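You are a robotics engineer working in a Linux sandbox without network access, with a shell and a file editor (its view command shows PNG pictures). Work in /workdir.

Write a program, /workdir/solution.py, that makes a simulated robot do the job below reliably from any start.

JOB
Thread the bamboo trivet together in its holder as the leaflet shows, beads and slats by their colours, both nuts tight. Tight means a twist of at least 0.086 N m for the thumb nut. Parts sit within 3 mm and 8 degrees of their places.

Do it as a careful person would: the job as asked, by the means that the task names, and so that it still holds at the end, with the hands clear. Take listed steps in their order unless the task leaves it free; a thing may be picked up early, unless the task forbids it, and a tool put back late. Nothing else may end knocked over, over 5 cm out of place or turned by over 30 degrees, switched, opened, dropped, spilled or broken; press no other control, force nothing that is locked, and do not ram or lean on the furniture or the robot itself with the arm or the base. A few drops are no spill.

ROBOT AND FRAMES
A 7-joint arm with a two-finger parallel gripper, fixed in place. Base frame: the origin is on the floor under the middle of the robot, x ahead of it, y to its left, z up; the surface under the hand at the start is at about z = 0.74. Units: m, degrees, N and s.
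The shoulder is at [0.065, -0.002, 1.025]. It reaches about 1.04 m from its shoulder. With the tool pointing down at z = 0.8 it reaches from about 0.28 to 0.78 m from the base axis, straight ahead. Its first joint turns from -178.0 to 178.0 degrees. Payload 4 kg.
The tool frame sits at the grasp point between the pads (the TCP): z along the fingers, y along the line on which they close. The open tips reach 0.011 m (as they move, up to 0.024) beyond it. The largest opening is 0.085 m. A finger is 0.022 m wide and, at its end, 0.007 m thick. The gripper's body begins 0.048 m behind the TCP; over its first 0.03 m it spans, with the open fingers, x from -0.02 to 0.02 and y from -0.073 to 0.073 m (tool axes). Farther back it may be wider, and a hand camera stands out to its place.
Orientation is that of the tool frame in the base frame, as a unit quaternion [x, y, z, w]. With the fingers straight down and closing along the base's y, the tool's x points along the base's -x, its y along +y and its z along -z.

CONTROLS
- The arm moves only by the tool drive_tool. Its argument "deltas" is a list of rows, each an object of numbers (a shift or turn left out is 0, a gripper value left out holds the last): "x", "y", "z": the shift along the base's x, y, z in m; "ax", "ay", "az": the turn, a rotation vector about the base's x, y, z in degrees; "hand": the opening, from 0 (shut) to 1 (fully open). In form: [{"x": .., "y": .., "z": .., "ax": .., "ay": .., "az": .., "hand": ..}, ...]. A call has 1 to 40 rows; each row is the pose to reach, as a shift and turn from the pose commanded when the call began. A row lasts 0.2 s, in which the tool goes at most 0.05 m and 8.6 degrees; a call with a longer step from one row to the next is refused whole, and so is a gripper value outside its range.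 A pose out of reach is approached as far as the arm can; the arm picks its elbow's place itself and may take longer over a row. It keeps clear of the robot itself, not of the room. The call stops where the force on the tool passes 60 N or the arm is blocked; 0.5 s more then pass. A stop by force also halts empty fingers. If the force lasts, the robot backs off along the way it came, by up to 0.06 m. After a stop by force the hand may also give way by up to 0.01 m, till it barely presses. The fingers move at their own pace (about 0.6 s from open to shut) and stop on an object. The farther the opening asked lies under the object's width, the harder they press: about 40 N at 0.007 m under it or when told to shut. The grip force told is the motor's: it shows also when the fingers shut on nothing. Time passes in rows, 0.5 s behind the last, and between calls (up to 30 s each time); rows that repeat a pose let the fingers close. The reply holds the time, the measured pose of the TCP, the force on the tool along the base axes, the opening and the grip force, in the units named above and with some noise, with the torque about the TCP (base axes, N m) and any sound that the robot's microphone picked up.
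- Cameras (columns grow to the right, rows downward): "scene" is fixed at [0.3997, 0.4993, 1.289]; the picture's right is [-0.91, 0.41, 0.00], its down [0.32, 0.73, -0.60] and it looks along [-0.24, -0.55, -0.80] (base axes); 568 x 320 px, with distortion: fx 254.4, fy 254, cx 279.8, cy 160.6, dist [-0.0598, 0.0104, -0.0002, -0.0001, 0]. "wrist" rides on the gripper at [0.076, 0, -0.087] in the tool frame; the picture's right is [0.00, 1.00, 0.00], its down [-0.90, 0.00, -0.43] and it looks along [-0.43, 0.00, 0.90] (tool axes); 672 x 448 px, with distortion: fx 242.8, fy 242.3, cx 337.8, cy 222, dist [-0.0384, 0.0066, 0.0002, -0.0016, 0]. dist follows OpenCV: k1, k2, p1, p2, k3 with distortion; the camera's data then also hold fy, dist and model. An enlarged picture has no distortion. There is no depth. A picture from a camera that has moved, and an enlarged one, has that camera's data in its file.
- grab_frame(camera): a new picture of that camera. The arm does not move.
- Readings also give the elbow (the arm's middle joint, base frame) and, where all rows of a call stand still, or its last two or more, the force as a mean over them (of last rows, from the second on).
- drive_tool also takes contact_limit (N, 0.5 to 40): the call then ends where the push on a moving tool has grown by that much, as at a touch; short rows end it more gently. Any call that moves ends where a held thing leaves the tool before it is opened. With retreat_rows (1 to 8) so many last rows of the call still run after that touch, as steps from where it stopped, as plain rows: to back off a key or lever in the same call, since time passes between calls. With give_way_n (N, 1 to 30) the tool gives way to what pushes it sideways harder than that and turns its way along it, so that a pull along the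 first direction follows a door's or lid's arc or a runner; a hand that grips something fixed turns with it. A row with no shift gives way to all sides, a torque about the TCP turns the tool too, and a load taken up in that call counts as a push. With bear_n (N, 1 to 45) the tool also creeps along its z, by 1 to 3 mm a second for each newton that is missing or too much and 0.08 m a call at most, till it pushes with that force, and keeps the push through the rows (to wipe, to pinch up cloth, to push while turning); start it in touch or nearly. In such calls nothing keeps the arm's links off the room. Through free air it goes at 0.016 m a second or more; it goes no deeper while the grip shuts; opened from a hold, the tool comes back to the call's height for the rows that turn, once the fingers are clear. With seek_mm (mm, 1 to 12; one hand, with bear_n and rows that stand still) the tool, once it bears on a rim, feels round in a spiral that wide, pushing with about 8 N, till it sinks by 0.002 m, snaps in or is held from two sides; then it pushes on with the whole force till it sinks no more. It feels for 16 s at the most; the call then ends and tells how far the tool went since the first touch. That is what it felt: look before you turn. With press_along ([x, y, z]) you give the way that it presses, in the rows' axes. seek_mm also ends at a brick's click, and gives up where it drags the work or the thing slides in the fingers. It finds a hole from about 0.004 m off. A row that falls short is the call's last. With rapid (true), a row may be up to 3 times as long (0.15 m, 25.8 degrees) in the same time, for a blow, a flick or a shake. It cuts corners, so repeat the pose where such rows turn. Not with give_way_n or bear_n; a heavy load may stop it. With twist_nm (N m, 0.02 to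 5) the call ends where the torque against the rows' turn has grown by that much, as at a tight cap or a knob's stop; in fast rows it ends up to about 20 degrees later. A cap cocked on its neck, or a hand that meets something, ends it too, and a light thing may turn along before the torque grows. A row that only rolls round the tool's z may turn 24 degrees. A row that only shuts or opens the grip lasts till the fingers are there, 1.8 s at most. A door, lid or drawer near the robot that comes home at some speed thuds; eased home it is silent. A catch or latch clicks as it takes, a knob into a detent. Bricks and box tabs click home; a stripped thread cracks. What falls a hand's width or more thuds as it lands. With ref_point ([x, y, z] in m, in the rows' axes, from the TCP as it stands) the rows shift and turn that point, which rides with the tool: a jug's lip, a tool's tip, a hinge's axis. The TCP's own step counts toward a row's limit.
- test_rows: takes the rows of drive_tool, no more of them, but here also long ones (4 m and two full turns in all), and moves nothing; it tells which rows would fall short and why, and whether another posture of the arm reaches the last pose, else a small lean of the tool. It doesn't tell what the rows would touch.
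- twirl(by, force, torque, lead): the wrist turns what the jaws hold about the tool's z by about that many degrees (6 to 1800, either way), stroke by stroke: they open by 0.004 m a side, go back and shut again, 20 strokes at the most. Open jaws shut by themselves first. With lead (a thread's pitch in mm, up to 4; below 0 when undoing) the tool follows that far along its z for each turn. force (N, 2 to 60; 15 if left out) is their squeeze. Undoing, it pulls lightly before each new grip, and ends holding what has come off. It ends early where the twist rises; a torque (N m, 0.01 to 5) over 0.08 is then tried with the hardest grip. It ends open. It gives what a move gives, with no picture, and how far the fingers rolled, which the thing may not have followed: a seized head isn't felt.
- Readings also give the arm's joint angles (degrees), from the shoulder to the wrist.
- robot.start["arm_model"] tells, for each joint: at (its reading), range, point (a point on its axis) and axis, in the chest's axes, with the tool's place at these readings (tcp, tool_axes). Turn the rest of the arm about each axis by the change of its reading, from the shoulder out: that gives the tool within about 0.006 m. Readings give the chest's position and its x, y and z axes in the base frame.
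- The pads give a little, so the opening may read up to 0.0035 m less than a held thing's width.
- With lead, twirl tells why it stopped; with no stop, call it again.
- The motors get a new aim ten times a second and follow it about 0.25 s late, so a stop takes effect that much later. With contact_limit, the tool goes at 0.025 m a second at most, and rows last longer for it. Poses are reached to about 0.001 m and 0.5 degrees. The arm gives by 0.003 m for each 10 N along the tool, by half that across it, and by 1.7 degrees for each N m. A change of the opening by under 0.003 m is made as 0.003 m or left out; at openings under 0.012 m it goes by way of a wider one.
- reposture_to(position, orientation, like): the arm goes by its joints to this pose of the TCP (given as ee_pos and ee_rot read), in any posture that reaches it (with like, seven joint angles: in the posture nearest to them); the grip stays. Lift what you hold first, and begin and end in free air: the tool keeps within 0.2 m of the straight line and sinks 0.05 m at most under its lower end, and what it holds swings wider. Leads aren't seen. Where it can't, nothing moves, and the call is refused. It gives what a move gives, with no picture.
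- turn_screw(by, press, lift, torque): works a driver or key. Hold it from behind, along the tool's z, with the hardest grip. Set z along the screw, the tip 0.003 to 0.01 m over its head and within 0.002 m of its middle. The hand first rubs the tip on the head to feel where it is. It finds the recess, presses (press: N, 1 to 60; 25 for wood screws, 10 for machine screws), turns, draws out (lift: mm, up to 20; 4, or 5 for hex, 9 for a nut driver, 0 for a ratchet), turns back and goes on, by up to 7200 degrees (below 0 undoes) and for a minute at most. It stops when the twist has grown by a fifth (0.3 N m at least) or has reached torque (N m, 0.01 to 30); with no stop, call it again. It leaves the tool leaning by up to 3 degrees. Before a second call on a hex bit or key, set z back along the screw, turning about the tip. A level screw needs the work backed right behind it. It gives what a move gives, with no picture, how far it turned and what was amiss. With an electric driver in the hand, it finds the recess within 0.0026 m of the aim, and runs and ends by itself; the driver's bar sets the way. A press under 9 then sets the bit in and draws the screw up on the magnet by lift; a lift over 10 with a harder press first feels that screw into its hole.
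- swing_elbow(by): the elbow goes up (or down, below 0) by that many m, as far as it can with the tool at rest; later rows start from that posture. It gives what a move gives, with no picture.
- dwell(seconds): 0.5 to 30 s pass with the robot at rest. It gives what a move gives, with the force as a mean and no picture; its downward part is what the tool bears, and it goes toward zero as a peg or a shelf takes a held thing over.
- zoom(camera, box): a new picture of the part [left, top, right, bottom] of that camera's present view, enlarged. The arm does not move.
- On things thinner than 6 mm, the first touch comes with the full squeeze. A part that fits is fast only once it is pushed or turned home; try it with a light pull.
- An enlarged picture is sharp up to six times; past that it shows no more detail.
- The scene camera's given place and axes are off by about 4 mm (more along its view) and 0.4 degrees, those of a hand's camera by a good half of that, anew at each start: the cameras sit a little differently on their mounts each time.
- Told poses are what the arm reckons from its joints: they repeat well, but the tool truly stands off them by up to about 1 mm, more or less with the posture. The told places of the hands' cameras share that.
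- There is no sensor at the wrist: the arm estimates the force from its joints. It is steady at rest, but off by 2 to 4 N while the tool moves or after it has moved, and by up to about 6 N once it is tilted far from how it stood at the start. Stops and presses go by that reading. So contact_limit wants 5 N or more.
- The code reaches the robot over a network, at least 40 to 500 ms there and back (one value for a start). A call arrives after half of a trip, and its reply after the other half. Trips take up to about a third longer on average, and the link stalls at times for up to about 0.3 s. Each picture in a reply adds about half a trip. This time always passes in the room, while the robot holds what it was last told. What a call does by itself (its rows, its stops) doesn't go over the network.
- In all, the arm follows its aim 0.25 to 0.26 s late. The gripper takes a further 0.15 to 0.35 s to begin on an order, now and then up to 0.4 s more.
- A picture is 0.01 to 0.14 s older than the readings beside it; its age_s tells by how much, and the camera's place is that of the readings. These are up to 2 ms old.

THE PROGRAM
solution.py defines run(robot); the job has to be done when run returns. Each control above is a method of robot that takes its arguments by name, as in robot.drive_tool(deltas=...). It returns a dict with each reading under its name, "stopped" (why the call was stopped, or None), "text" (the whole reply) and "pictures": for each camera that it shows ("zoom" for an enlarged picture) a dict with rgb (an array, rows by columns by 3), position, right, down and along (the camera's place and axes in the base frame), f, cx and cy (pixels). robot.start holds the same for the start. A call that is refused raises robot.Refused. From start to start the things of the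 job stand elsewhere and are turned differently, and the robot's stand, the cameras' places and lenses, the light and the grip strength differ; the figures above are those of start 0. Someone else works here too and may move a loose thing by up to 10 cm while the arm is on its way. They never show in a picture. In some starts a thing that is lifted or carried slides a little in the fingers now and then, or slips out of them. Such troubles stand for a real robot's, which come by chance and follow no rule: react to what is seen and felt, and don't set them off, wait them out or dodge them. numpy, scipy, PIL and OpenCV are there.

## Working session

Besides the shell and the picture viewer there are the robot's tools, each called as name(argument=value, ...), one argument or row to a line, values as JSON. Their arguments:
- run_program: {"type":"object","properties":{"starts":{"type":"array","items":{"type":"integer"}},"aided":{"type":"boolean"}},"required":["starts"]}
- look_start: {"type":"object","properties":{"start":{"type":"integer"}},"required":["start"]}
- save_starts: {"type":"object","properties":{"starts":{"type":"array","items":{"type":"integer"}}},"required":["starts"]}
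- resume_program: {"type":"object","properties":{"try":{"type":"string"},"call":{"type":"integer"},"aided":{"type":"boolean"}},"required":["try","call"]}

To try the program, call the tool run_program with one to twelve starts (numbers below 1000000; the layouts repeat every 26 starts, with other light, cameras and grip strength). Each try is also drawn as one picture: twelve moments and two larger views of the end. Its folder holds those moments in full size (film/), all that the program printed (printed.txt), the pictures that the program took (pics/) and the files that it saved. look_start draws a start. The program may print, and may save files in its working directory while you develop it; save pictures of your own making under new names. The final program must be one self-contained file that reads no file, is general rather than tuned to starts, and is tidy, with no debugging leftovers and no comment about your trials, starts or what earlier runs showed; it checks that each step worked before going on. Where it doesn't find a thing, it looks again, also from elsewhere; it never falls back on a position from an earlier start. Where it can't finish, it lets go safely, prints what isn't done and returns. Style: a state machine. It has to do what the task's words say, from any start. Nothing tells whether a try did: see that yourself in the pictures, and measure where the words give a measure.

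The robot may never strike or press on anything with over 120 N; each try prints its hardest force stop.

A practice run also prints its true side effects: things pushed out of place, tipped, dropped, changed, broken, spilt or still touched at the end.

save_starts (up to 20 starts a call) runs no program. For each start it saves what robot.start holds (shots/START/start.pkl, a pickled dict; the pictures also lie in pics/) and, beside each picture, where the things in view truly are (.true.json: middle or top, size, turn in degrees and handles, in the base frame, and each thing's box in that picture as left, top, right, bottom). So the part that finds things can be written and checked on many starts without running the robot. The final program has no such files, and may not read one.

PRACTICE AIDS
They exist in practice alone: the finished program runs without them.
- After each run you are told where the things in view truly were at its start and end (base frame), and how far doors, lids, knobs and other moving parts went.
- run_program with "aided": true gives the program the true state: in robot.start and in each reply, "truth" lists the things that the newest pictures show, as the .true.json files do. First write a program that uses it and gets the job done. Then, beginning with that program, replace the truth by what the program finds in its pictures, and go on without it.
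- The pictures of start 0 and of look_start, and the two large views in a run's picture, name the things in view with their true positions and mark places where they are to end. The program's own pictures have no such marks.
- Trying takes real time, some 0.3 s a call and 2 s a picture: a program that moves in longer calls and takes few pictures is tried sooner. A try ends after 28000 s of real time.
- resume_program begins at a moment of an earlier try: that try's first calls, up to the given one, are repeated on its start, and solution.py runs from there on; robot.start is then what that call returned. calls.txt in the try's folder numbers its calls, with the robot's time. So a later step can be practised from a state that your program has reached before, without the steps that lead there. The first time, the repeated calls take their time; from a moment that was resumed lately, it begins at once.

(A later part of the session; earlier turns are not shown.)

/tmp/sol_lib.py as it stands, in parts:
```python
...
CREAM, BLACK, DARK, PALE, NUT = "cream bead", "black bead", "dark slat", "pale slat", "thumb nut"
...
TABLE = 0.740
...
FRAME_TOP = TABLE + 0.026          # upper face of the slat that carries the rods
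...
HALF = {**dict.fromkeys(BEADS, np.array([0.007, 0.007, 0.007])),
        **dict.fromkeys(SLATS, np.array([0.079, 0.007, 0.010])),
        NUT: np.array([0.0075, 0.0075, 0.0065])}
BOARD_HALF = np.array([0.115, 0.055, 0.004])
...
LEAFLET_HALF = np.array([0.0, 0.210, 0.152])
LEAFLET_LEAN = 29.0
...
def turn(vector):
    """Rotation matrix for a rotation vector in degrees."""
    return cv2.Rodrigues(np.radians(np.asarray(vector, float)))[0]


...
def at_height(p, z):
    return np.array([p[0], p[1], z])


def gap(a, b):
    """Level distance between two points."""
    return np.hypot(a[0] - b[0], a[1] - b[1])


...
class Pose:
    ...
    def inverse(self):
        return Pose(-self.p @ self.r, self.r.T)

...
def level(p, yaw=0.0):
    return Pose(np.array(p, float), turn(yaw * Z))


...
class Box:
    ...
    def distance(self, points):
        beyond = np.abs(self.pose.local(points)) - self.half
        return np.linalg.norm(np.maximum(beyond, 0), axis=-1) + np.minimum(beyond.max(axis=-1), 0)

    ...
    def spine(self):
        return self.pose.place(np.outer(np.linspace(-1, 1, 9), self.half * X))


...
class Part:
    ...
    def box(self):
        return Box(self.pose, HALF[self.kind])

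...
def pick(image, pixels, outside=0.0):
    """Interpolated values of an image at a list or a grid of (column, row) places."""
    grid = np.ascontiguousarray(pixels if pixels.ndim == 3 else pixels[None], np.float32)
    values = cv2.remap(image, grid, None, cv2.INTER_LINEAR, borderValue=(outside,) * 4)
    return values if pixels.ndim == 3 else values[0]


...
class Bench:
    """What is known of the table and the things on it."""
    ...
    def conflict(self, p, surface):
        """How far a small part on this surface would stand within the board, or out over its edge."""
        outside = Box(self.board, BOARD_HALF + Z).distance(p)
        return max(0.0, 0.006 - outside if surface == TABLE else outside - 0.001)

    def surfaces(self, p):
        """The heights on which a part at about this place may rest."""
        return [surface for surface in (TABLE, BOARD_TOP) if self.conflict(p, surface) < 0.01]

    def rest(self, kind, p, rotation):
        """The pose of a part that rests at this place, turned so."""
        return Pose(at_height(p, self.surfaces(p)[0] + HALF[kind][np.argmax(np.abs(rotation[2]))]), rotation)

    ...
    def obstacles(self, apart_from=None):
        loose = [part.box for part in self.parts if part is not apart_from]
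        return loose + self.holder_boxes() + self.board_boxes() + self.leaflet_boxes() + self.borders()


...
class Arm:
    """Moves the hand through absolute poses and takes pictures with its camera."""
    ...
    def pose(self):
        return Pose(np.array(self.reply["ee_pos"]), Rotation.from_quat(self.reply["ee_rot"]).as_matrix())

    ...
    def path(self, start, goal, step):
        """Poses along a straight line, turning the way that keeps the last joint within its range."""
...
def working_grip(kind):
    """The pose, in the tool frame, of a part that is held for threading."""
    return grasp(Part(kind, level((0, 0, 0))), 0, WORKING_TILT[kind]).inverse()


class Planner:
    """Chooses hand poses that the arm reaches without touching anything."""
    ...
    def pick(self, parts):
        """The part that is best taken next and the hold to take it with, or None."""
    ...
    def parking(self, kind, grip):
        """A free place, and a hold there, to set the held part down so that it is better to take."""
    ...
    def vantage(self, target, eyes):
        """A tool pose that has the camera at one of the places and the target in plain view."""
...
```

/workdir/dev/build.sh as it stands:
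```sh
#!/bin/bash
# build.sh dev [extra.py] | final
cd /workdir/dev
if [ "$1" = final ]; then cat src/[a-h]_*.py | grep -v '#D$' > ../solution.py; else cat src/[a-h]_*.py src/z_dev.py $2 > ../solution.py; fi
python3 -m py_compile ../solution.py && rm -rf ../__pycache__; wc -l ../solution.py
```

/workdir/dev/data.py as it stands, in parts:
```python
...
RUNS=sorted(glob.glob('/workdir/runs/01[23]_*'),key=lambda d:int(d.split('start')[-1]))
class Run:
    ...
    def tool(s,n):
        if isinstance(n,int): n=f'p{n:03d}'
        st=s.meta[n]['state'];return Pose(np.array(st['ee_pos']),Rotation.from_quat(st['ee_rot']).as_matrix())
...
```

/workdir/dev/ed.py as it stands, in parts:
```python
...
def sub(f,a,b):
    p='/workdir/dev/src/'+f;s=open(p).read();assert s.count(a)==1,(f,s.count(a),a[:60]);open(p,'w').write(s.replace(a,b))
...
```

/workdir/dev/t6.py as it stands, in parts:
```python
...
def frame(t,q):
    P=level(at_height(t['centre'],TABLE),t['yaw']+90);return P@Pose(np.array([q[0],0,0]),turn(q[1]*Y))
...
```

```bash
cd /workdir/dev; cat src/g_job.py
```

```text
# -------------------------------------------------------------------------- the state machine

STATIONS = ((0.48, 0.14, 5), (0.66, 0.14, 25), (0.66, -0.40, 25), (0.48, -0.40, 5))   # camera's x, y; tilt
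STATION_SHIFTS = ((0.0, 0.0), (-0.05, 0.06), (0.05, -0.06), (-0.08, -0.12), (0.02, 0.14))
SURVEY_HEIGHT = TABLE + 0.45
TILES = [(u, v, u + 207, v + 138) for u in (141, 327) for v in (0, 120)]
PADS_BOX = (192, 200, 480, 392)

LOWEST_RELEASE = {**dict.fromkeys(BEADS, ROD_TIP - 0.1105), **dict.fromkeys(SLATS, ROD_TIP - 0.071)}
WIGGLES = (0.002, 0.002, 0.0025, 0.003, 0.0035, 0.002)
PITCH = 0.0008
THREAD_TURNS = 2160
TWIST, LEAST_TWIST = 0.13, 0.10    # both over the 0.086 N m that count as tight
SETBACKS_PER_PART = 12
TRIES_TO_RETIRE = 3


class State(Enum):
    CALIBRATE = auto()
    SURVEY = auto()
    CHOOSE = auto()
    EXAMINE = auto()
    APPROACH = auto()
    TAKE = auto()
    PARK = auto()
    ALIGN = auto()
    THREAD = auto()
    SET_NUT = auto()
    TIGHTEN = auto()
    CHECK = auto()
    REGRIP = auto()
    PRESS = auto()
    RECOVER = auto()
    RETIRE = auto()
    END = auto()


class Assembly:
    """Each state has a method of its name, which returns the next state."""

    def __init__(self, robot):
        self.robot = robot
        self.arm, self.bench = Arm(robot), Bench()
        self.planner = Planner(self.arm, self.bench)
        self.todo = [(kind, side) for kind in LEAFLET_STEPS for side in ((0,) if kind in SLATS else (-1, 1))]
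        self.surveys = self.setbacks = self.approaches = self.alignments = self.mendings = 0
        self.part = None           # the loose part that is being fetched
        self.hold = None           # how it is to be taken
        self.grip = None           # its pose in the tool frame, once it is held
        self.line = None           # its pose in line with the rods' tips, once it is brought there
        self.threaded = False      # whether it is on the rods, so that it must not be lifted
        self.rolled = 0.0          # how far a nut has been turned
        self.tight = False

    def run(self):
        state = State.CALIBRATE
        while state is not State.END:
            dbg('STATE', state.name, self.todo[:1])  #D
            try:
                state = getattr(self, state.name.lower())()
            except (Mishap, self.robot.Refused) as trouble:
                print(f"{state.name.lower()}: {trouble}")
                dbg('MISHAP', trouble)  #D
                self.setbacks += 1
                state = State.RECOVER if self.setbacks < SETBACKS_PER_PART + TRIES_TO_RETIRE else State.END
        missing = ", ".join(kind for kind, _ in self.todo)
        print(f"Not done: {missing}." if missing else "The trivet is threaded and both nuts are tight.")

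    @property
    def kind(self):
        return self.todo[0][0]

    @property
    def seat(self):
        """Where the middle of the present part is to end."""
        on_frame = self.bench.frame.place(self.todo[0][1] * ROD_OFFSET * X)
        return at_height(on_frame, self.bench.stack_top + HALF[self.kind][2])

    def tool_at(self, p, yaw):
        """The tool pose that has the held part upright at this place."""
        return level(p, yaw) @ self.grip.inverse()

    def on_line(self, underside, turned=0.0):
        """The tool pose that has the held part in line with the rods, its underside at this height."""
        middle = at_height(self.line.p, underside + HALF[self.kind][2])
        return self.tool_at(middle, heading(self.line.r[:, 0]) + turned)

    def underside(self):
        return (self.arm.pose @ self.grip).p[2] - HALF[self.kind][2]

    def go(self, goal, opening=None):
        """Goes to the goal; a part is carried no higher than need be."""
        height = TRAVEL_HEIGHT
        if self.arm.holding:
            height = self.planner.crossing_height(goal, Box(self.grip, HALF[self.kind]))
        self.arm.go(goal, opening, height)

    def expect_held(self):
        if not self.arm.holding:
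            raise Mishap(f"the {self.kind} is not in the fingers")

    # ---- looking round

    def station(self, x, y, tilt, yaw=0.0):
        dx, dy = STATION_SHIFTS[self.surveys % len(STATION_SHIFTS)]
        eye, rotation = np.array([x + dx, y + dy, SURVEY_HEIGHT]), attitude(yaw, tilt)
        return self.arm.within_reach(Pose(eye - rotation @ self.arm.mount.p, rotation))

    def calibrate(self):
        """Learns how the camera sits on its mount from where it sees the open finger pads."""
        self.arm.reposture(self.station(*STATIONS[0]))
        results = []
        for station in STATIONS:
            self.arm.go(self.station(*station), FULL_OPENING)
            view, tool = self.arm.zoom(PADS_BOX), self.arm.pose
            sight = unit(tool.p - view.camera.p)
            guesses = [tool.shifted(depth * sight) for depth in np.linspace(-0.012, 0.012, 25)]
            score, seen = search(pads_outline, guesses, [view], 0.009, (X, Y, Z), [sight],
                                 sigmas=(2.0, 1.2), keep=3, normal=view.camera.r[:, 2])
            results.append((score, view.camera.inverse() @ tool @ seen.inverse() @ view.camera))
            dbg('pads', score, results[-1][1].p * 1000)  #D
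            if score > 0.85:
                break
        self.arm.mount_error = max(results, key=score_of)[1]
        return State.SURVEY

    def survey(self):
        """Maps the leaflet, the board, the holder and all loose parts, each time from other places."""
        bench, views = self.bench, []
        self.arm.go(self.station(0.60, 0.14, 52, 15), FULL_OPENING)
        bench.leaflet = find_leaflet(self.arm.wide_look()) or bench.leaflet
        for station in STATIONS:
            self.arm.go(self.station(*station))
            views += [self.arm.zoom(tile) for tile in TILES]
        self.surveys += 1
        if not bench.leaflet:
            raise Mishap("the leaflet was not found")
        if bench.stack_top < FRAME_TOP + 0.02:
            bench.frame = find_frame(TopView(views, bench.leaflet_boxes()), views) or bench.frame
        if not bench.frame:
            raise Mishap("the holder was not found")
        top = TopView(views, bench.leaflet_boxes() + bench.holder_boxes())
        bench.board = find_board(top, views, bench) or bench.board
        if not bench.board:
            raise Mishap("the bead board was not found")
        bench.parts = standing_slats(views, bench) + find_slats(top, views, bench)
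        bench.parts += find_small_parts(views, bench, bench.large_boxes())
        dbg('frame', bench.frame.p, heading(bench.frame.r[:, 0]), *bench.parts)  #D
        return State.CHOOSE

    def look_closely(self):
        """Renews what is known of the small parts round the present one; returns the picture."""
        place = self.part.pose.p
        view = self.arm.look(place, 0.038)
        seen = find_small_parts([view], self.bench, self.bench.large_boxes())
        self.bench.parts = seen + [
            part for part in self.bench.parts if part is not self.part
            and all(gap(part.pose.p, new.pose.p) > 0.011 for new in seen)]
        matches = (part for part in seen if part.kind == self.kind and gap(part.pose.p, place) < 0.011)
        self.part = next(matches, None)
        dbg('close', *seen)  #D
        return view

    def look_again(self):
        """Measures the present part once more; returns whether it shows as it did."""
        part = self.part
        view = self.arm.look(part.pose.p, HALF[part.kind][0] + 0.025)
        guesses = [Pose(part.pose.p, turn(yaw * Z) @ part.pose.r) for yaw in np.linspace(-6, 6, 13)]
        part.score, part.pose = search(OUTLINE[part.kind], guesses, [view], 0.009, turns=[Z])
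        if part.kind in SLATS and not part.turns_needed:
            part.score, part.pose = fit_lengthwise(slat_outline, part.pose, [view])
        dbg('again', part)  #D
        lying_slat = part.kind in SLATS and part.turns_needed != 1
        return part.score > 0.45 and (not lying_slat or slat_kind([view], part.pose) == part.kind)

    # ---- fetching a part

    def choose(self):
        self.approaches += 1
        if self.approaches > 3 * SETBACKS_PER_PART:
            return State.RETIRE
        choice = self.planner.pick([part for part in self.bench.parts if part.kind == self.kind])
        if not choice:
            raise Mishap(f"no {self.kind} was found within reach")
        self.part, self.hold = choice
        dbg('chosen', self.part, attitude_angles(self.hold.tool.r), self.hold.opening)  #D
        return State.EXAMINE if self.kind not in SLATS and self.part.turns_needed == 1 else State.APPROACH

    def replan(self):
        """Plans the hold anew for the part as it was last seen; returns whether there is one."""
        choice = self.planner.pick([self.part])
        if choice:
            self.hold = choice[1]
        return bool(choice)

    def examine(self):
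        """Looks slantwise at the end of a lying bead or nut, to be sure which way it points."""
        middle, axis = self.part.pose.p, self.part.pose.r[:, 2]
        eyes = [middle + 0.13 * turn(side * Z) @ axis + 0.2 * Z for side in (0, 180, 35, -35, 145, -145)]
        self.go(self.planner.vantage(middle, eyes), 0.04)
        view = self.look_closely()
        if not self.part:
            return State.CHOOSE
        if self.kind == NUT:
            if abs(self.part.pose.r[:, 2] @ unit(view.camera.p - middle)) < 0.3:
                return State.CHOOSE
            self.part.pose = with_closed_end(self.part.pose, view)
        return State.APPROACH if self.replan() else State.CHOOSE

    def approach(self):
        """Hovers over the part and measures it from there, till the hand is in place to go down."""
        for _ in range(3):
            self.go(self.hold.hover, self.hold.opening)
            before, planned = self.part.pose, self.hold
            if self.kind in SLATS or self.part.turns_needed == 1:
                if not self.look_again():
                    raise Mishap(f"no {self.kind} shows where one was seen")
            else:
                sure = self.part.score > 0.5
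                view = self.look_closely()
                if not self.part or self.part.turns_needed == 1:
                    return State.SURVEY if sure and not self.part else State.CHOOSE
                if self.kind == NUT:
                    self.part.pose = with_closed_end(self.part.pose, view)
            self.hold = Hold(self.part.pose @ before.inverse() @ planned.tool, planned.opening)
            boxes = self.bench.obstacles(apart_from=self.part)
            if not self.planner.has_room(self.hold, boxes, 0.0005) and not self.replan():
                return State.CHOOSE
            if gap(self.hold.tool.p, planned.tool.p) < 0.008 and turned_by(self.hold.tool, planned.tool) < 8:
                return State.TAKE
        return State.CHOOSE

    def take(self):
        """Grips the part, makes sure that nothing else is between the pads, and lifts it."""
        arm, hold, part = self.arm, self.hold, self.part
        arm.move(hold.tool.shifted(0.022 * Z))
        if arm.move(hold.tool, step=0.005, limit=8):
            if arm.pose.p[2] > hold.tool.p[2] + 0.003:
                self.planner.failed.append(hold.tool)
                raise Mishap(f"the fingers met something beside the {self.kind}")
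            arm.move(arm.aim.shifted(0.0015 * Z))
        arm.shut()
        if not arm.holding or arm.reply["grip_width"] > part.width(hold.tool.r[:, 1]) + 0.0008:
            self.planner.failed.append(hold.tool)
            arm.open_to(hold.opening)
            raise Mishap(f"the fingers did not close on the {self.kind} alone")
        self.bench.parts = [other for other in self.bench.parts if other is not part]
        yaw, tilt, _ = attitude_angles(hold.tool.r)
        level_axis = part.pose.r[:, np.argmin(np.abs(part.pose.r[2]))]
        along_pads = turn(wrap(yaw - heading(level_axis), 90) * Z) @ part.pose.r
        rotation = attitude(yaw, tilt).T @ (along_pads if part.turns_needed else turn(yaw * Z))
        self.grip = Pose(arm.pose.local(part.pose.p) * (1, 0, 1), rotation)
        self.alignments = self.rolled = 0
        arm.move(hold.hover, step=0.015)
        self.expect_held()
        return State.ALIGN if not part.turns_needed and self.held_well() else State.PARK

    def held_well(self):
        """Whether the part sits in the fingers as it must for threading."""
        ideal = working_grip(self.kind)
        return (np.linalg.norm(self.grip.p - ideal.p) < (0.008 if self.kind in SLATS else 0.005)
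                and angle_between(self.grip.r[:, 2], ideal.r[:, 2]) < 3)

    def measure_grip(self):
        """Finds the held part in the fingers, where it may have slid; returns whether it was made out."""
        self.expect_held()
        tool, outline = self.arm.pose, OUTLINE[self.kind]
        expected = tool @ self.grip
        view = self.arm.look(expected.p, 1.6 * HALF[self.kind][0])
        hinge, sight = tool.r[:, 1], unit(expected.p - view.camera.p)
        slants, turns = (range(-18, 19, 3), [hinge]) if self.kind in SLATS else ([0], [])
        depths = np.outer((-0.004, 0.0, 0.004), sight)
        guesses = [Pose(expected.p + depth, turn(slant * hinge) @ expected.r)
                   for slant, depth in product(slants, depths)]
        score, pose = search(outline, guesses, [view], 0.008, (X, Y, Z), turns, keep=4, normal=sight)
        dbg('held', score, tool.local(pose.p) * 1000, angle_between(pose.r[:, 2], expected.r[:, 2]))  #D
        if self.kind in SLATS:
            pose = fit_lengthwise(outline, pose, [view], (X, Y, Z), [hinge])[1]
            views = [self.arm.look(pose.place((side * 0.062, 0, 0.010)), 0.02) for side in (1, -1)]
            score, pose = max((fit(outline, pose.shifted(depth), views, (X, Y, Z), [hinge, Z], (6.0, 3.0, 1.5))
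                               for depth in depths), key=score_of)
            dbg('held', score, tool.local(pose.p) * 1000, angle_between(pose.r[:, 2], expected.r[:, 2]))  #D
        if score > 0.45:
            self.grip = tool.inverse() @ (with_closed_end(pose, view) if self.kind == NUT else pose)
        return score > 0.45

    def park(self):
        """Sets the held part down on a free spot, turned so that it can be taken better."""
        parking = self.planner.parking(self.kind, self.grip)
        if not parking:
            raise Mishap(f"no room to set the {self.kind} down")
        part, hold = parking
        dbg('parking', part, attitude_angles(hold.tool.r))  #D
        self.go(hold.hover)
        self.expect_held()
        self.arm.move(hold.tool, step=0.004, limit=6)
        self.arm.open_to(hold.opening)
        self.arm.move(hold.hover, step=0.015)
        self.bench.parts.append(part)
        self.line = None
        return State.SURVEY if self.alignments > 2 else State.CHOOSE

    # ---- putting it on

    def sight_rod(self, side, yaw, offsets):
        """Measures a rod's tip with the held part beside it, so that the camera's errors cancel."""
        tip = at_height(self.bench.frame.place(side * ROD_OFFSET * X), ROD_TIP)
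        views = []
        for offset in offsets:
            self.arm.move(self.tool_at(level(tip, yaw).place((*offset, HALF[self.kind][2] + 0.012)), yaw))
            views.append(self.arm.look(tip, 0.01))
        outline = partial(rod_outline, length=min(0.022, ROD_TIP - self.bench.stack_top - 0.0005))
        heights, shifts = (np.linspace(-0.003, 0.0045, 6), (X, Y, Z)) if len(views) > 1 else ([0], (X, Y))
        score, pose = search(outline, [level(tip + up * Z) for up in heights], views, 0.007, shifts, keep=6)
        dbg('rod', score, (pose.p - tip) * 1000)  #D
        if score < 0.45:
            raise Mishap("the rod's tip was not made out")
        return pose.p

    def align(self):
        """Brings the part to the rods and measures both with the hand in the same attitude."""
        self.alignments += 1
        if self.alignments > 2:
            return State.PARK
        along = heading(self.bench.frame.r[:, 0])
        if self.kind in SLATS:
            yaw = along - 180
        elif self.kind == NUT:
            yaw = along - 70 + 15 * (self.setbacks % 3)
        else:
            yaw = self.planner.threading_yaw(self.grip, self.seat, self.setbacks)
        self.line = level(at_height(self.seat, ROD_TIP), yaw)
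        self.go(self.arm.above(self.on_line(ROD_TIP)))
        if not (self.measure_grip() and self.held_well()):
            return State.PARK
        if self.kind in SLATS:
            left, right = (self.sight_rod(side, yaw, [(-ROD_OFFSET, -0.018)]) for side in (1, -1))
            self.line = level((left + right) / 2, heading(right - left))
            self.bench.frame = level(at_height(self.line.p, FRAME_TOP), heading(left - right))
        else:
            offsets = [(-0.014, 0.024), (-0.014, -0.024)] if self.kind == NUT else [(-0.019, 0.0)]
            self.line = level(self.sight_rod(self.todo[0][1], yaw, offsets), yaw)
        self.arm.move(self.on_line(self.line.p[2] + 0.012), self.on_line(self.line.p[2] + 0.003), step=0.01)
        return State.SET_NUT if self.kind == NUT else State.THREAD

    def wiggle(self, radius):
        """Leads the part round a small loop, twisting it and bearing lightly, so that it slips off an edge."""
        start, poses = self.underside(), []
        for angle in range(0, 541, 30):
            size = min(1.0, (540 - angle) / 210)
            tool = self.on_line(start - 0.0008 - 0.001 * angle / 540, size * np.sin(np.radians(2.5 * angle)))
            poses.append(tool.shifted(size * radius * turn(angle * Z) @ X))
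        self.arm.move(*poses)

    def thread(self):
        """Feeds the part over the tips and past the step below the thread, and lets it down."""
        arm = self.arm
        release = self.on_line(self.bench.stack_top + 0.001)
        release.p[2] = max(release.p[2], LOWEST_RELEASE[self.kind])
        for radius in WIGGLES:
            arm.move(release, step=0.0035, limit=6 if self.underside() > ROD_SHOULDER - 0.008 else 10)
            self.expect_held()
            if self.underside() > ROD_SHOULDER + 0.006 and not self.threaded:
                raise Mishap(f"the {self.kind} met the rod's tip")
            self.threaded = True
            if arm.pose.p[2] < release.p[2] + 0.004:
                break
            dbg('caught', self.underside())  #D
            self.wiggle(radius)
        dbg('let go', (arm.pose.p[2] - release.p[2]) * 1000)  #D
        arm.open_to(0.026)
        arm.rise()
        return State.CHECK

    def set_nut(self):
        """Sets the nut on the rod's tip and gives it half a turn about its own axis."""
        arm, deep = self.arm, self.on_line(ROD_TIP - 0.009)
        arm.move(deep, step=0.002, limit=6)
        if self.underside() > ROD_TIP - 0.0018:
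            dbg('caught', self.underside())  #D
            self.wiggle(0.002)
            arm.move(deep, step=0.002, limit=6)
        self.expect_held()
        start = self.underside()
        dbg('sunk', True, (ROD_TIP - start) * 1000)  #D
        if not 0.001 < ROD_TIP - start < 0.0055:
            # Turning back first makes sure that the thread lets go of the nut.
            arm.move(*(self.on_line(start + PITCH * angle / 120, angle) for angle in range(15, 91, 15)))
            raise Mishap("the nut did not sink onto the rod")
        self.threaded, self.rolled = True, 180
        arm.move(*(self.on_line(start - 0.0007 - PITCH * angle / 360, -angle) for angle in range(20, 181, 20)))
        arm.open_to(0.023)
        return State.TIGHTEN

    def twirl(self, **arguments):
        """Centres the open fingers on the nut and turns it; returns how far, and whether the twist rose."""
        height = self.seat[2] + 0.021 + PITCH * max(THREAD_TURNS - self.rolled, 0) / 360
        around = Pose(at_height(self.line.p, height), attitude(attitude_angles(self.arm.aim.r)[0]))
        self.arm.move(self.arm.above(around, self.arm.aim.p[2]), around, step=0.01)
        reply = self.arm.call("twirl", **arguments)
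        self.arm.aim = self.arm.pose
        return abs(reply.get("fingers rolled", 0)), "torque asked" in (reply["stopped"] or "")

    def tighten(self):
        """Runs the nut down till a fresh grip meets the full twist at once."""
        if gap(self.arm.pose.p, self.line.p) > 0.02:
            self.go(self.arm.above(self.on_line(ROD_TIP)), 0.026)
        for _ in range(8):
            twist = TWIST if self.rolled < THREAD_TURNS + 700 else LEAST_TWIST
            angle, resisted = self.twirl(by=1800, torque=twist, lead=1000 * PITCH)
            self.rolled += angle
            dbg('rolled', self.rolled, resisted)  #D
            if resisted and angle < 45:
                break
        else:
            raise Mishap("the nut has not come tight")
        if self.rolled < 0.7 * THREAD_TURNS:
            self.twirl(by=-min(self.rolled + 360, 1800), lead=-1000 * PITCH)
            self.threaded, self.rolled = False, 0
            raise Mishap("the nut jammed before it was down")
        self.tight = True
        self.arm.rise(SWING_HEIGHT)
        self.arm.reposture(Pose(self.arm.aim.p, attitude(self.arm.bearing(self.seat))))
        return State.CHECK

    def side_look(self, place, sides):
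        """A slanting picture of a place, from one of these sides if possible and else from the robot's."""
        eyes = [place + 0.16 * turn(side * Z) @ X + up * Z
                for group in (sides, (180, 135, -135, 100, -100)) for up in (0.2, 0.26, 0.32) for side in group]
        self.go(self.planner.vantage(place, eyes), 0.04)
        return self.arm.look(place, HALF[self.kind][0] + 0.015)

    def check(self):
        """Looks from the side whether the part sits in its place, or else has stuck at the step."""
        kind, seat = self.kind, Pose(self.seat, self.bench.frame.r)
        step = at_height(seat.p, ROD_SHOULDER + HALF[kind][2])
        stuck = [Pose(step - ROD_OFFSET * np.radians(abs(slant)) * Z, seat.r @ turn(slant * Y))
                 for slant in ((0, 4, -4) if kind in SLATS else (0,))]
        covered = kind != NUT
        for sides in ((150, 120, 30), (-30, 30, 0), (-150, 180, 60)):
            view = self.side_look(seat.p, sides)
            if shows_on_rods(kind, seat, view):
                return State.TIGHTEN if kind == NUT and not self.tight else self.step_done()
            covered = covered and rods_covered(kind, seat, view)
            if kind != NUT and self.mendings < 4:
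                view = self.side_look(step, sides)
                if any(shows_on_rods(kind, pose, view) for pose in stuck):
                    return State.REGRIP
                if kind in SLATS and self.threaded and self.mendings < 3:
                    return State.PRESS
        if covered or self.tight:
            return self.step_done()
        self.line, self.threaded = None, False
        raise Mishap(f"the {kind} is not on the rods")

    def step_done(self):
        kind, side = self.todo.pop(0)
        if side >= 0:
            self.bench.stack_top += 2 * HALF[kind][2]
        self.setbacks = self.approaches = self.mendings = 0
        self.line, self.threaded, self.tight = None, False, False
        return State.CHOOSE if self.todo else State.RETIRE

    def regrip(self):
        """Takes hold of a part that has stuck at the step."""
        self.mendings += 1
        self.grip, self.threaded = working_grip(self.kind), True
        tool = self.on_line(ROD_SHOULDER - 0.001)
        self.go(self.arm.above(tool), 0.03)
        self.arm.move(tool, step=0.005, limit=8)
        self.arm.shut()
        self.expect_held()
        return State.THREAD

    def press(self):
        """Frees a cocked slat by pushing each end down in turn, with the fingertips astride the rod."""
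        self.mendings += 1
        grip, top = working_grip(CREAM), self.seat[2] + HALF[self.kind][2]
        for side in (1, -1):
            place = at_height(self.bench.frame.place(side * ROD_OFFSET * X), top + 0.005)
            yaw = self.planner.threading_yaw(grip, place, self.setbacks)
            over, down = (level(p, yaw) @ grip.inverse() for p in (at_height(place, ROD_TIP + 0.03), place))
            self.go(over, 0.016)
            self.arm.move(down, step=0.005, limit=10)
            dbg('pressed', (self.arm.pose.p[2] - down.p[2]) * 1000)  #D
            self.arm.move(over, step=0.02)
        return State.CHECK

    # ---- trouble, and the end

    def recover(self):
        """Draws the hand straight up and takes up the work where it now stands."""
        arm = self.arm
        arm.call("dwell", seconds=1)
        if (self.threaded or not arm.holding) and arm.reply["grip_width"] < 0.02:
            arm.open_to(0.024)
        if arm.aim.p[2] < TRAVEL_HEIGHT - HOVER:
            arm.move(arm.aim.shifted(HOVER * Z), step=0.01)
        arm.rise()
        if self.setbacks >= SETBACKS_PER_PART or not self.todo:
            return State.RETIRE
        if arm.holding:
            return State.PARK if self.part.turns_needed else State.ALIGN
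        return State.CHECK if self.line else State.SURVEY

    def retire(self):
        """Puts down whatever is held and takes the hand clear."""
        if self.arm.holding:
            self.park()
        if self.bench.frame:
            self.arm.go(Pose(at_height(self.bench.frame.p - 0.17 * X, TRAVEL_HEIGHT + 0.03), attitude(0, 25)))
        return State.END


def run(robot):
    Assembly(robot).run()
```

```bash
cd /workdir/dev; cat t11.py; diff -r src src_030 | head -120
```

```text
from data import *
import json,time
class Rb: pass
for n in range(26):
    T={}
    for f in glob.glob(f'/workdir/shots/{n}/pics/*.true.json'):
        j=json.load(open(f));j=j if isinstance(j,list) else j['things']
        for t in j: T[(t['name'],tuple(t['centre']))]=t
    for d in RUNS:
        if d.endswith(f'start{n}'):
            for t in Run(d).known:
                if all(gap(t['centre'],k[1])>.004 for k in T):T[(t['name'],tuple(t['centre']))]=t
    rb=Rb();rb.start=pickle.load(open(f'/workdir/shots/{n}/start.pkl','rb'));arm=Arm(rb);b=Bench();pl=Planner(arm,b)
    lean=Pose(turn(LEAFLET_LEAN*Y)@Z*LEAFLET_HALF[2]-.095*X,turn(LEAFLET_LEAN*Y));b.leaflet=level((.9,.41,TABLE))@lean;b.board=level((.6,2,.744))
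    for t in T.values():
        c=np.array(t['centre'])
        if t['name']=='leaflet': b.leaflet=level(at_height(c,TABLE),t['yaw']+90)@lean
        elif t['name']=='bead board': b.board=level(at_height(c,.744),t['yaw']+90)
        elif t['name']=='trivet frame': b.frame=level(at_height(c,FRAME_TOP),90)
        elif t['name'] in HALF:
            p=Part(t['name'],level(c,t['yaw']));b.parts.append(p)
            if t['tilt']>45:
                r=[Run(d) for d in RUNS if d.endswith(f'start{n}')][0];vs=[v for v in(r.view(k) for k in r.meta if k[0]=='s' and 't' in k) if v.shows(c,.01)]
                p.pose=Pose(c,search(OUTLINE[p.kind],[Pose(c,turn(a*Z)@turn(90*Y)) for a in range(0,180,10)],vs[:1],.006,turns=[Z])[1].r)
    if b.frame is None: print(n,'no frame');continue
    o=[];t0=time.time()
    for p in b.parts:
      for flip in range(1+(p.kind==NUT and p.turns_needed)):
        if flip: p.pose=Pose(p.pose.p,p.pose.r@turn(180*X))
        h=pl.hold(p,pl.useful_grasps(p),b.obstacles(p));tag='U'
        if not h: h=pl.hold(p,pl.carrying_grasps(p),b.obstacles(p));tag='C'
        if not h: o.append(f'NONE {p.kind} {p.pose.p} {p.pose.r[:,2]}');continue
        a=attitude_angles(h.tool.r);a[0]=wrap(a[0]-arm.bearing(p.pose.p));g=h.tool.inverse()@p.pose;s=''
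        if tag=='C' or p.turns_needed:
            arm.reply=dict(ee_pos=h.tool.p,ee_rot=Rotation.from_matrix(h.tool.r).as_quat());keep=b.parts;b.parts=[q for q in keep if q is not p];k=pl.parking(p.kind,g);b.parts=keep
            s=f'->{gap(k[0].pose.p,p.pose.p):.2f}/{k[0].turns_needed}' if k else '->NOPARK'
        if s or h.opening<.03: o.append(f'{tag}{p.kind[0]}{p.turns_needed}{a.round().astype(int)}x{g.p[0]*1000:.0f}w{h.opening*1000:.0f}{s}')
    print(n,len(b.parts),f'{time.time()-t0:.1f}s',*o)
diff -r src/d_find.py src_030/d_find.py
81,89d80
< def slat_kind(views, pose):
<     """Tells the woods apart by how much yellower than the table a lying slat is, which holds in shade too."""
<     spine = Box(pose, HALF[PALE] * 0.9).spine()
<     up, aside = np.abs(pose.r[2]) @ HALF[PALE] * Z, 0.028 * np.cross(Z, pose.r[:, 0])
<     own, around = (np.concatenate([view.tones(points)[:, 2] for view in views])
<                    for points in (spine + up, np.vstack([spine - up + aside, spine - up - aside])))
<     return PALE if np.median(own) - max(np.percentile(np.append(around, 0), 70), 0) > 0.16 else DARK
< 
< 
91,100c82,91
<     sightings, found = [], []
<     for guess in (guess for kind in SLATS for guess in top.bars(kind, HALF[kind], 4) if bench.covers(guess.p)):
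<         seen = showing(views, Box(guess, HALF[PALE]))
<         postures = [bench.rest(PALE, guess.p, guess.r @ turn(roll * X)) for roll in (0, 90)]
<         rough = [fit(slat_outline, pose, seen, turns=[Z], sigmas=(4, 2.5))[1] for pose in postures]
<         score, pose = max((fit_lengthwise(slat_outline, pose, seen) for pose in rough), key=score_of)
<         sightings.append(Part(slat_kind(seen, pose), pose, score))
<     for part in sorted(sightings, key=lambda part: -part.score):
<         if part.score > 0.3 and all(other.box.distance(part.pose.p) > 0.004 for other in found):
<             found.append(part)
---
>     found = []
>     for kind in SLATS:
>         for guess in top.bars(kind, HALF[kind], 4):
>             if bench.covers(guess.p):
>                 seen = showing(views, Box(guess, HALF[kind]))
>                 postures = [bench.rest(kind, guess.p, guess.r @ turn(roll * X)) for roll in (0, 90)]
>                 rough = [fit(slat_outline, pose, seen, turns=[Z], sigmas=(4, 2.5))[1] for pose in postures]
>                 score, pose = max((fit_lengthwise(slat_outline, pose, seen) for pose in rough), key=score_of)
>                 if score > 0.3:
>                     found.append(Part(kind, pose, score))
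diff -r src/f_plan.py src_030/f_plan.py
155,159d154
<     def is_handy(self, part, boxes):
<         """Whether the part has a useful grasp, even if it comes to lie a little askew."""
<         askew = [Part(part.kind, Pose(part.pose.p, turn(by * Z) @ part.pose.r)) for by in (-8, 8)]
<         return all(self.hold(other, self.useful_grasps(other), boxes) for other in askew)
< 
178c173
<                         and self.is_handy(part, boxes)):
---
>                         and self.hold(part, self.useful_grasps(part), boxes)):
diff -r src/g_job.py src_030/g_job.py
165c165
<         """Measures the present part once more; returns whether it shows as it did."""
---
>         """Measures the present part once more; returns whether it still lies as it did."""
173,174c173
<         lying_slat = part.kind in SLATS and part.turns_needed != 1
<         return part.score > 0.45 and (not lying_slat or slat_kind([view], part.pose) == part.kind)
---
>         return part.score > 0.45
217c216
<                     raise Mishap(f"no {self.kind} shows where one was seen")
---
>                     raise Mishap(f"the {self.kind} is no longer where it was")
427,429c426
<         """A slanting picture of a place, from one of these sides if possible and else from the robot's."""
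<         eyes = [place + 0.16 * turn(side * Z) @ X + up * Z
<                 for group in (sides, (180, 135, -135, 100, -100)) for up in (0.2, 0.26, 0.32) for side in group]
---
>         eyes = [place + 0.16 * turn(side * Z) @ X + up * Z for up in (0.2, 0.26, 0.32) for side in sides]
```

```bash
cd /workdir/dev; time python3 t11.py 2>&1 | tail -40
```

```text
0 14 0.3s Ub1[ 56 -38   0]x4w31->0.03/0 Uc1[81 52  0]x-6w31->0.03/0 Cd0[-63  20   8]x-4w31->0.12/0 Cp0[12 20  0]x-4w31->0.12/0 Ut1[ 54 -38   0]x4w31->0.06/0 Ut1[54 52  0]x-6w31->0.04/0
1 13 0.1s Cp0[-65  10  24]x-2w31->0.21/0
2 14 0.2s Cd0[-42  37   0]x-6w31->0.20/0 Cp0[-53  37   0]x-6w31->0.12/0
3 14 0.2s Uc1[-8 52  0]x-8w31->0.12/0 Cd0[-81   0   8]x-0w31->0.08/0 Cp0[-72  10  16]x-2w31->0.20/0
4 no frame
5 14 0.1s Cp0[-58  37   0]x-6w31->0.13/0
6 14 0.2s Cd0[-57  20  16]x-4w31->0.22/0 Cp0[-55  10   0]x-2w31->0.04/0 Cd0[20 10  0]x-2w31->0.05/0 Cp0[10 52  0]x-7w31->0.39/0
7 14 0.2s Cd0[-87   0   8]x-0w31->0.21/0 Cp0[ 69  20 -16]x-4w31->0.16/0
8 14 0.2s Cp0[ 66  37 -16]x-6w31->0.21/0 Ut1[ 82 -38   0]x4w31->0.04/0 Ut1[-98 -38   0]x4w31->0.04/0
9 14 0.1s
10 no frame
11 14 0.2s Cd0[-46  10   0]x-2w31->0.08/0 Ub1[ 74 -38   0]x4w31->0.04/0 Cd0[-54  37   0]x-6w31->0.14/0 Cp0[-26  37   0]x-6w31->0.27/0
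12 14 0.2s Ct1[69  0  0]x0w31->0.06/1 Ut1[69 52  0]x-6w31->0.06/0 Ut1[ 20 -38   0]x7w31->0.17/0 Ct1[20  0  0]x3w31->0.17/1
13 14 0.1s Cp0[76  0 -8]x0w31->0.08/0
14 14 0.1s Uc1[70 52  0]x-6w31->0.03/0 Cd0[-54  20   0]x-3w31->0.08/0
15 14 0.2s Cd0[-48  10   0]x-2w31->0.16/0 Cp0[63 20  0]x-3w31->0.09/0
16 14 0.1s Cp0[-27  10   0]x-2w31->0.18/0
17 14 0.2s Cc1[-14  10   0]x-7w31->0.17/1 Cd0[-58  10   0]x-2w31->0.18/0 Cp0[-48  20   0]x-4w31->0.09/0
18 14 0.1s Cp0[30 37  0]x-6w31->0.26/0
19 14 0.2s Cd0[-73   0   8]x0w31->0.06/0 Cp0[-31  37   0]x-6w31->0.25/0
20 14 0.2s Cd0[-33  20   0]x-4w31->0.12/0 Cp0[-51  20   0]x-4w31->0.09/0 Ut1[-31 -38   0]x4w31->0.05/0 Ut1[-31  52   0]x-6w31->0.05/0
21 14 0.2s Cd0[-77  10   0]x-2w31->0.05/0 Cp0[-45  37   0]x-6w31->0.16/0 Ct0[0 0 0]x-3w31->0.07/0
22 12 0.1s Ud0[-40   0   0]x0w22 Cp0[-34  20   0]x-3w31->0.12/0
23 14 0.1s Cd0[85  0 -8]x-0w31->0.16/0 Cp0[ 4 10  0]x-2w31->0.08/0
24 14 0.2s Cd0[-59  10   0]x-2w31->0.19/0 Cp0[-52  37   0]x-6w31->0.18/0
25 13 0.1s Uc0[-20  37   0]x-6w24 Cp0[-45  37   0]x-6w31->0.15/0
real	0m7.938s
user	0m7.372s
sys	0m0.163s
```

```bash
cd /workdir/dev; cat > t29.py <<'EOF'
from data import *
import json,time
class Rb: pass
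rng=np.random.default_rng(0)
from collections import Counter
C=Counter()
for n in range(26):
    T={}
    for f in glob.glob(f'/workdir/shots/{n}/pics/*.true.json'):
        j=json.load(open(f));j=j if isinstance(j,list) else j['things']
        for t in j: T[(t['name'],tuple(t['centre']))]=t
    for d in RUNS:
        if d.endswith(f'start{n}'):
            for t in Run(d).known:
                if all(gap(t['centre'],k[1])>.004 for k in T):T[(t['name'],tuple(t['centre']))]=t
    rb=Rb();rb.start=pickle.load(open(f'/workdir/shots/{n}/start.pkl','rb'));arm=Arm(rb);b=Bench();pl=Planner(arm,b)
    lean=Pose(turn(LEAFLET_LEAN*Y)@Z*LEAFLET_HALF[2]-.095*X,turn(LEAFLET_LEAN*Y));b.leaflet=level((.9,.41,TABLE))@lean;b.board=level((.6,2,.744))
    for t in T.values():
        c=np.array(t['centre'])
        if t['name']=='leaflet': b.leaflet=level(at_height(c,TABLE),t['yaw']+90)@lean
        elif t['name']=='bead board': b.board=level(at_height(c,.744),t['yaw']+90)
        elif t['name']=='trivet frame': b.frame=level(at_height(c,FRAME_TOP),90)
        elif t['name'] in HALF: b.parts.append(Part(t['name'],level(c,t['yaw'])))
    if b.frame is None: continue
    base=list(b.parts)
    for trial in range(24):
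        kind=[DARK,CREAM,NUT][trial%3]
        src=[p for p in base if p.kind==kind]
        if not src: continue
        src=src[rng.integers(len(src))]
        others=[p for p in base if p is not src]
        b.parts=others
        for _ in range(100):
            place=b.frame.p+rng.uniform(0,1)*(src.pose.p-b.frame.p)+rng.normal(0,.05,3)
            r=turn(rng.uniform(0,360)*Z)@turn((90 if kind!=NUT or trial%2 else 180)*X)
            p=Part(kind,b.rest(kind,place,r))
            pts=p.box.spine()
            if all(x.distance(pts).min()>.011 for x in b.obstacles() if x.pose is not b.board) and b.conflict(p.pose.p,b.surfaces(p.pose.p)[0])==0 and (kind!=DARK or Box(b.board,BOARD_HALF).distance(pts).min()>.01): break
        steps=[]
        res='loop'
        for k in range(6):
            b.parts=others+[p]
            ch=pl.pick([p])
            if not ch: res='nograsp';break
            if kind!=DARK and p.turns_needed==1:
                middle,axis=p.pose.p,p.pose.r[:,2]
                eyes=[middle+0.13*turn(side*Z)@axis+0.2*Z for side in (0,180,35,-35,145,-145)]
                try: pl.vantage(middle,eyes)
                except Mishap: res='novantage';break
            h=ch[1];g=h.tool.inverse()@p.pose
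            ideal=working_grip(kind)
            if not p.turns_needed and np.linalg.norm(g.p-ideal.p)<.005 and abs(g.r[:,2]@ideal.r[:,2])>.998: res='ok%d'%k;break
            arm.reply=dict(ee_pos=h.tool.p,ee_rot=Rotation.from_matrix(h.tool.r).as_quat());b.parts=others
            pk=pl.parking(kind,g)
            if not pk: res='nopark';break
            p=pk[0]
        C[kind,res]+=1
        if not res.startswith('ok'): print(n,kind,res,k,p.turns_needed,p.pose.p.round(3),(p.pose.p-b.frame.p).round(3),p.pose.r[:,2].round(2))
print(sorted(C.items()))
EOF
time python3 t29.py 2>&1 | tail -70
```

```text
6 dark slat nograsp 0 2 [ 0.81 -0.57  0.75] [ 0.22 -0.29 -0.02] [-0.76  0.65  0.  ]
20 cream bead nograsp 0 1 [0.75 0.22 0.75] [ 0.16  0.39 -0.02] [-0.81  0.59  0.  ]
22 cream bead loop 5 1 [ 0.45 -0.12  0.75] [-0.09  0.1  -0.02] [0.97 0.22 0.  ]
[(('cream bead', 'loop'), 1), (('cream bead', 'nograsp'), 1), (('cream bead', 'ok1'), 153), (('cream bead', 'ok2'), 37), (('dark slat', 'nograsp'), 1), (('dark slat', 'ok2'), 142), (('dark slat', 'ok3'), 49), (('thumb nut', 'ok1'), 63), (('thumb nut', 'ok2'), 129)]
real	0m48.437s
user	0m48.575s
sys	0m0.054s
```

```bash
cd /workdir/dev; python3 - <<'EOF'
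from ed import *
sub('src/f_plan.py' if False else 'f_plan.py' if not __import__('os').path.exists('f_plan.py') and 'src' in open('ed.py').read() else 'src/f_plan.py','for by in (-8, 8)]','for by in (0, -8, 8)]')
EOF
cat ed.py; grep -n "askew =" src/f_plan.py; time python3 t29.py 2>&1 | tail
```

```text
import re
def sub(f,a,b):
    p='/workdir/dev/src/'+f;s=open(p).read();assert s.count(a)==1,(f,s.count(a),a[:60]);open(p,'w').write(s.replace(a,b))
def setdef(f,name,new):
    """replace a top-level def/class or a method (new carries its own indentation)"""
    p='/workdir/dev/src/'+f;s=open(p).read();m=list(re.finditer(r'^( *)(def|class) '+name+r'\b',s,re.M));assert len(m)==1,(name,len(m));m=m[0]
    n=len(m[1]);e=re.compile(r'\n+(?=^ {0,%d}[^ \n)])|\n*\Z'%n,re.M).search(s,m.end())
    if new: s=s[:m.start()]+new.strip('\n')+s[e.start():]
    else: s=s[:m.start()].rstrip('\n')+s[e.start():]
    open(p,'w').write(s)
157:        askew = [Part(part.kind, Pose(part.pose.p, turn(by * Z) @ part.pose.r)) for by in (0, -8, 8)]
6 dark slat nograsp 0 2 [ 0.81 -0.57  0.75] [ 0.22 -0.29 -0.02] [-0.76  0.65  0.  ]
20 cream bead nograsp 0 1 [0.75 0.22 0.75] [ 0.16  0.39 -0.02] [-0.81  0.59  0.  ]
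[(('cream bead', 'nograsp'), 1), (('cream bead', 'ok1'), 153), (('cream bead', 'ok2'), 38), (('dark slat', 'nograsp'), 1), (('dark slat', 'ok2'), 142), (('dark slat', 'ok3'), 49), (('thumb nut', 'ok1'), 63), (('thumb nut', 'ok2'), 129)]
real	0m56.507s
user	0m56.649s
sys	0m0.052s
```

```bash
cd /workdir/dev; ./build.sh final; grep -n "dbg\|#D" ../solution.py; awk 'length>116' ../solution.py | head; python3 -m pyflakes ../solution.py 2>&1 | head; rm -rf src_031; cp -r src src_031; python3 -c "print([(l,26*80+l) for l in (7,19,21,22,23,24,25,0,1,2,3,4,5,6,9)])"; python3 -c "print([s%26 for s in (1047,1048,1050,1051,1052,1053,1054,1056,1057,1058,1059,1060)])"
```

```text
1582 ../solution.py
python3.13: No module named pyflakes
[(7, 2087), (19, 2099), (21, 2101), (22, 2102), (23, 2103), (24, 2104), (25, 2105), (0, 2080), (1, 2081), (2, 2082), (3, 2083), (4, 2084), (5, 2085), (6, 2086), (9, 2089)]
[7, 8, 10, 11, 12, 13, 14, 16, 17, 18, 19, 20]
```

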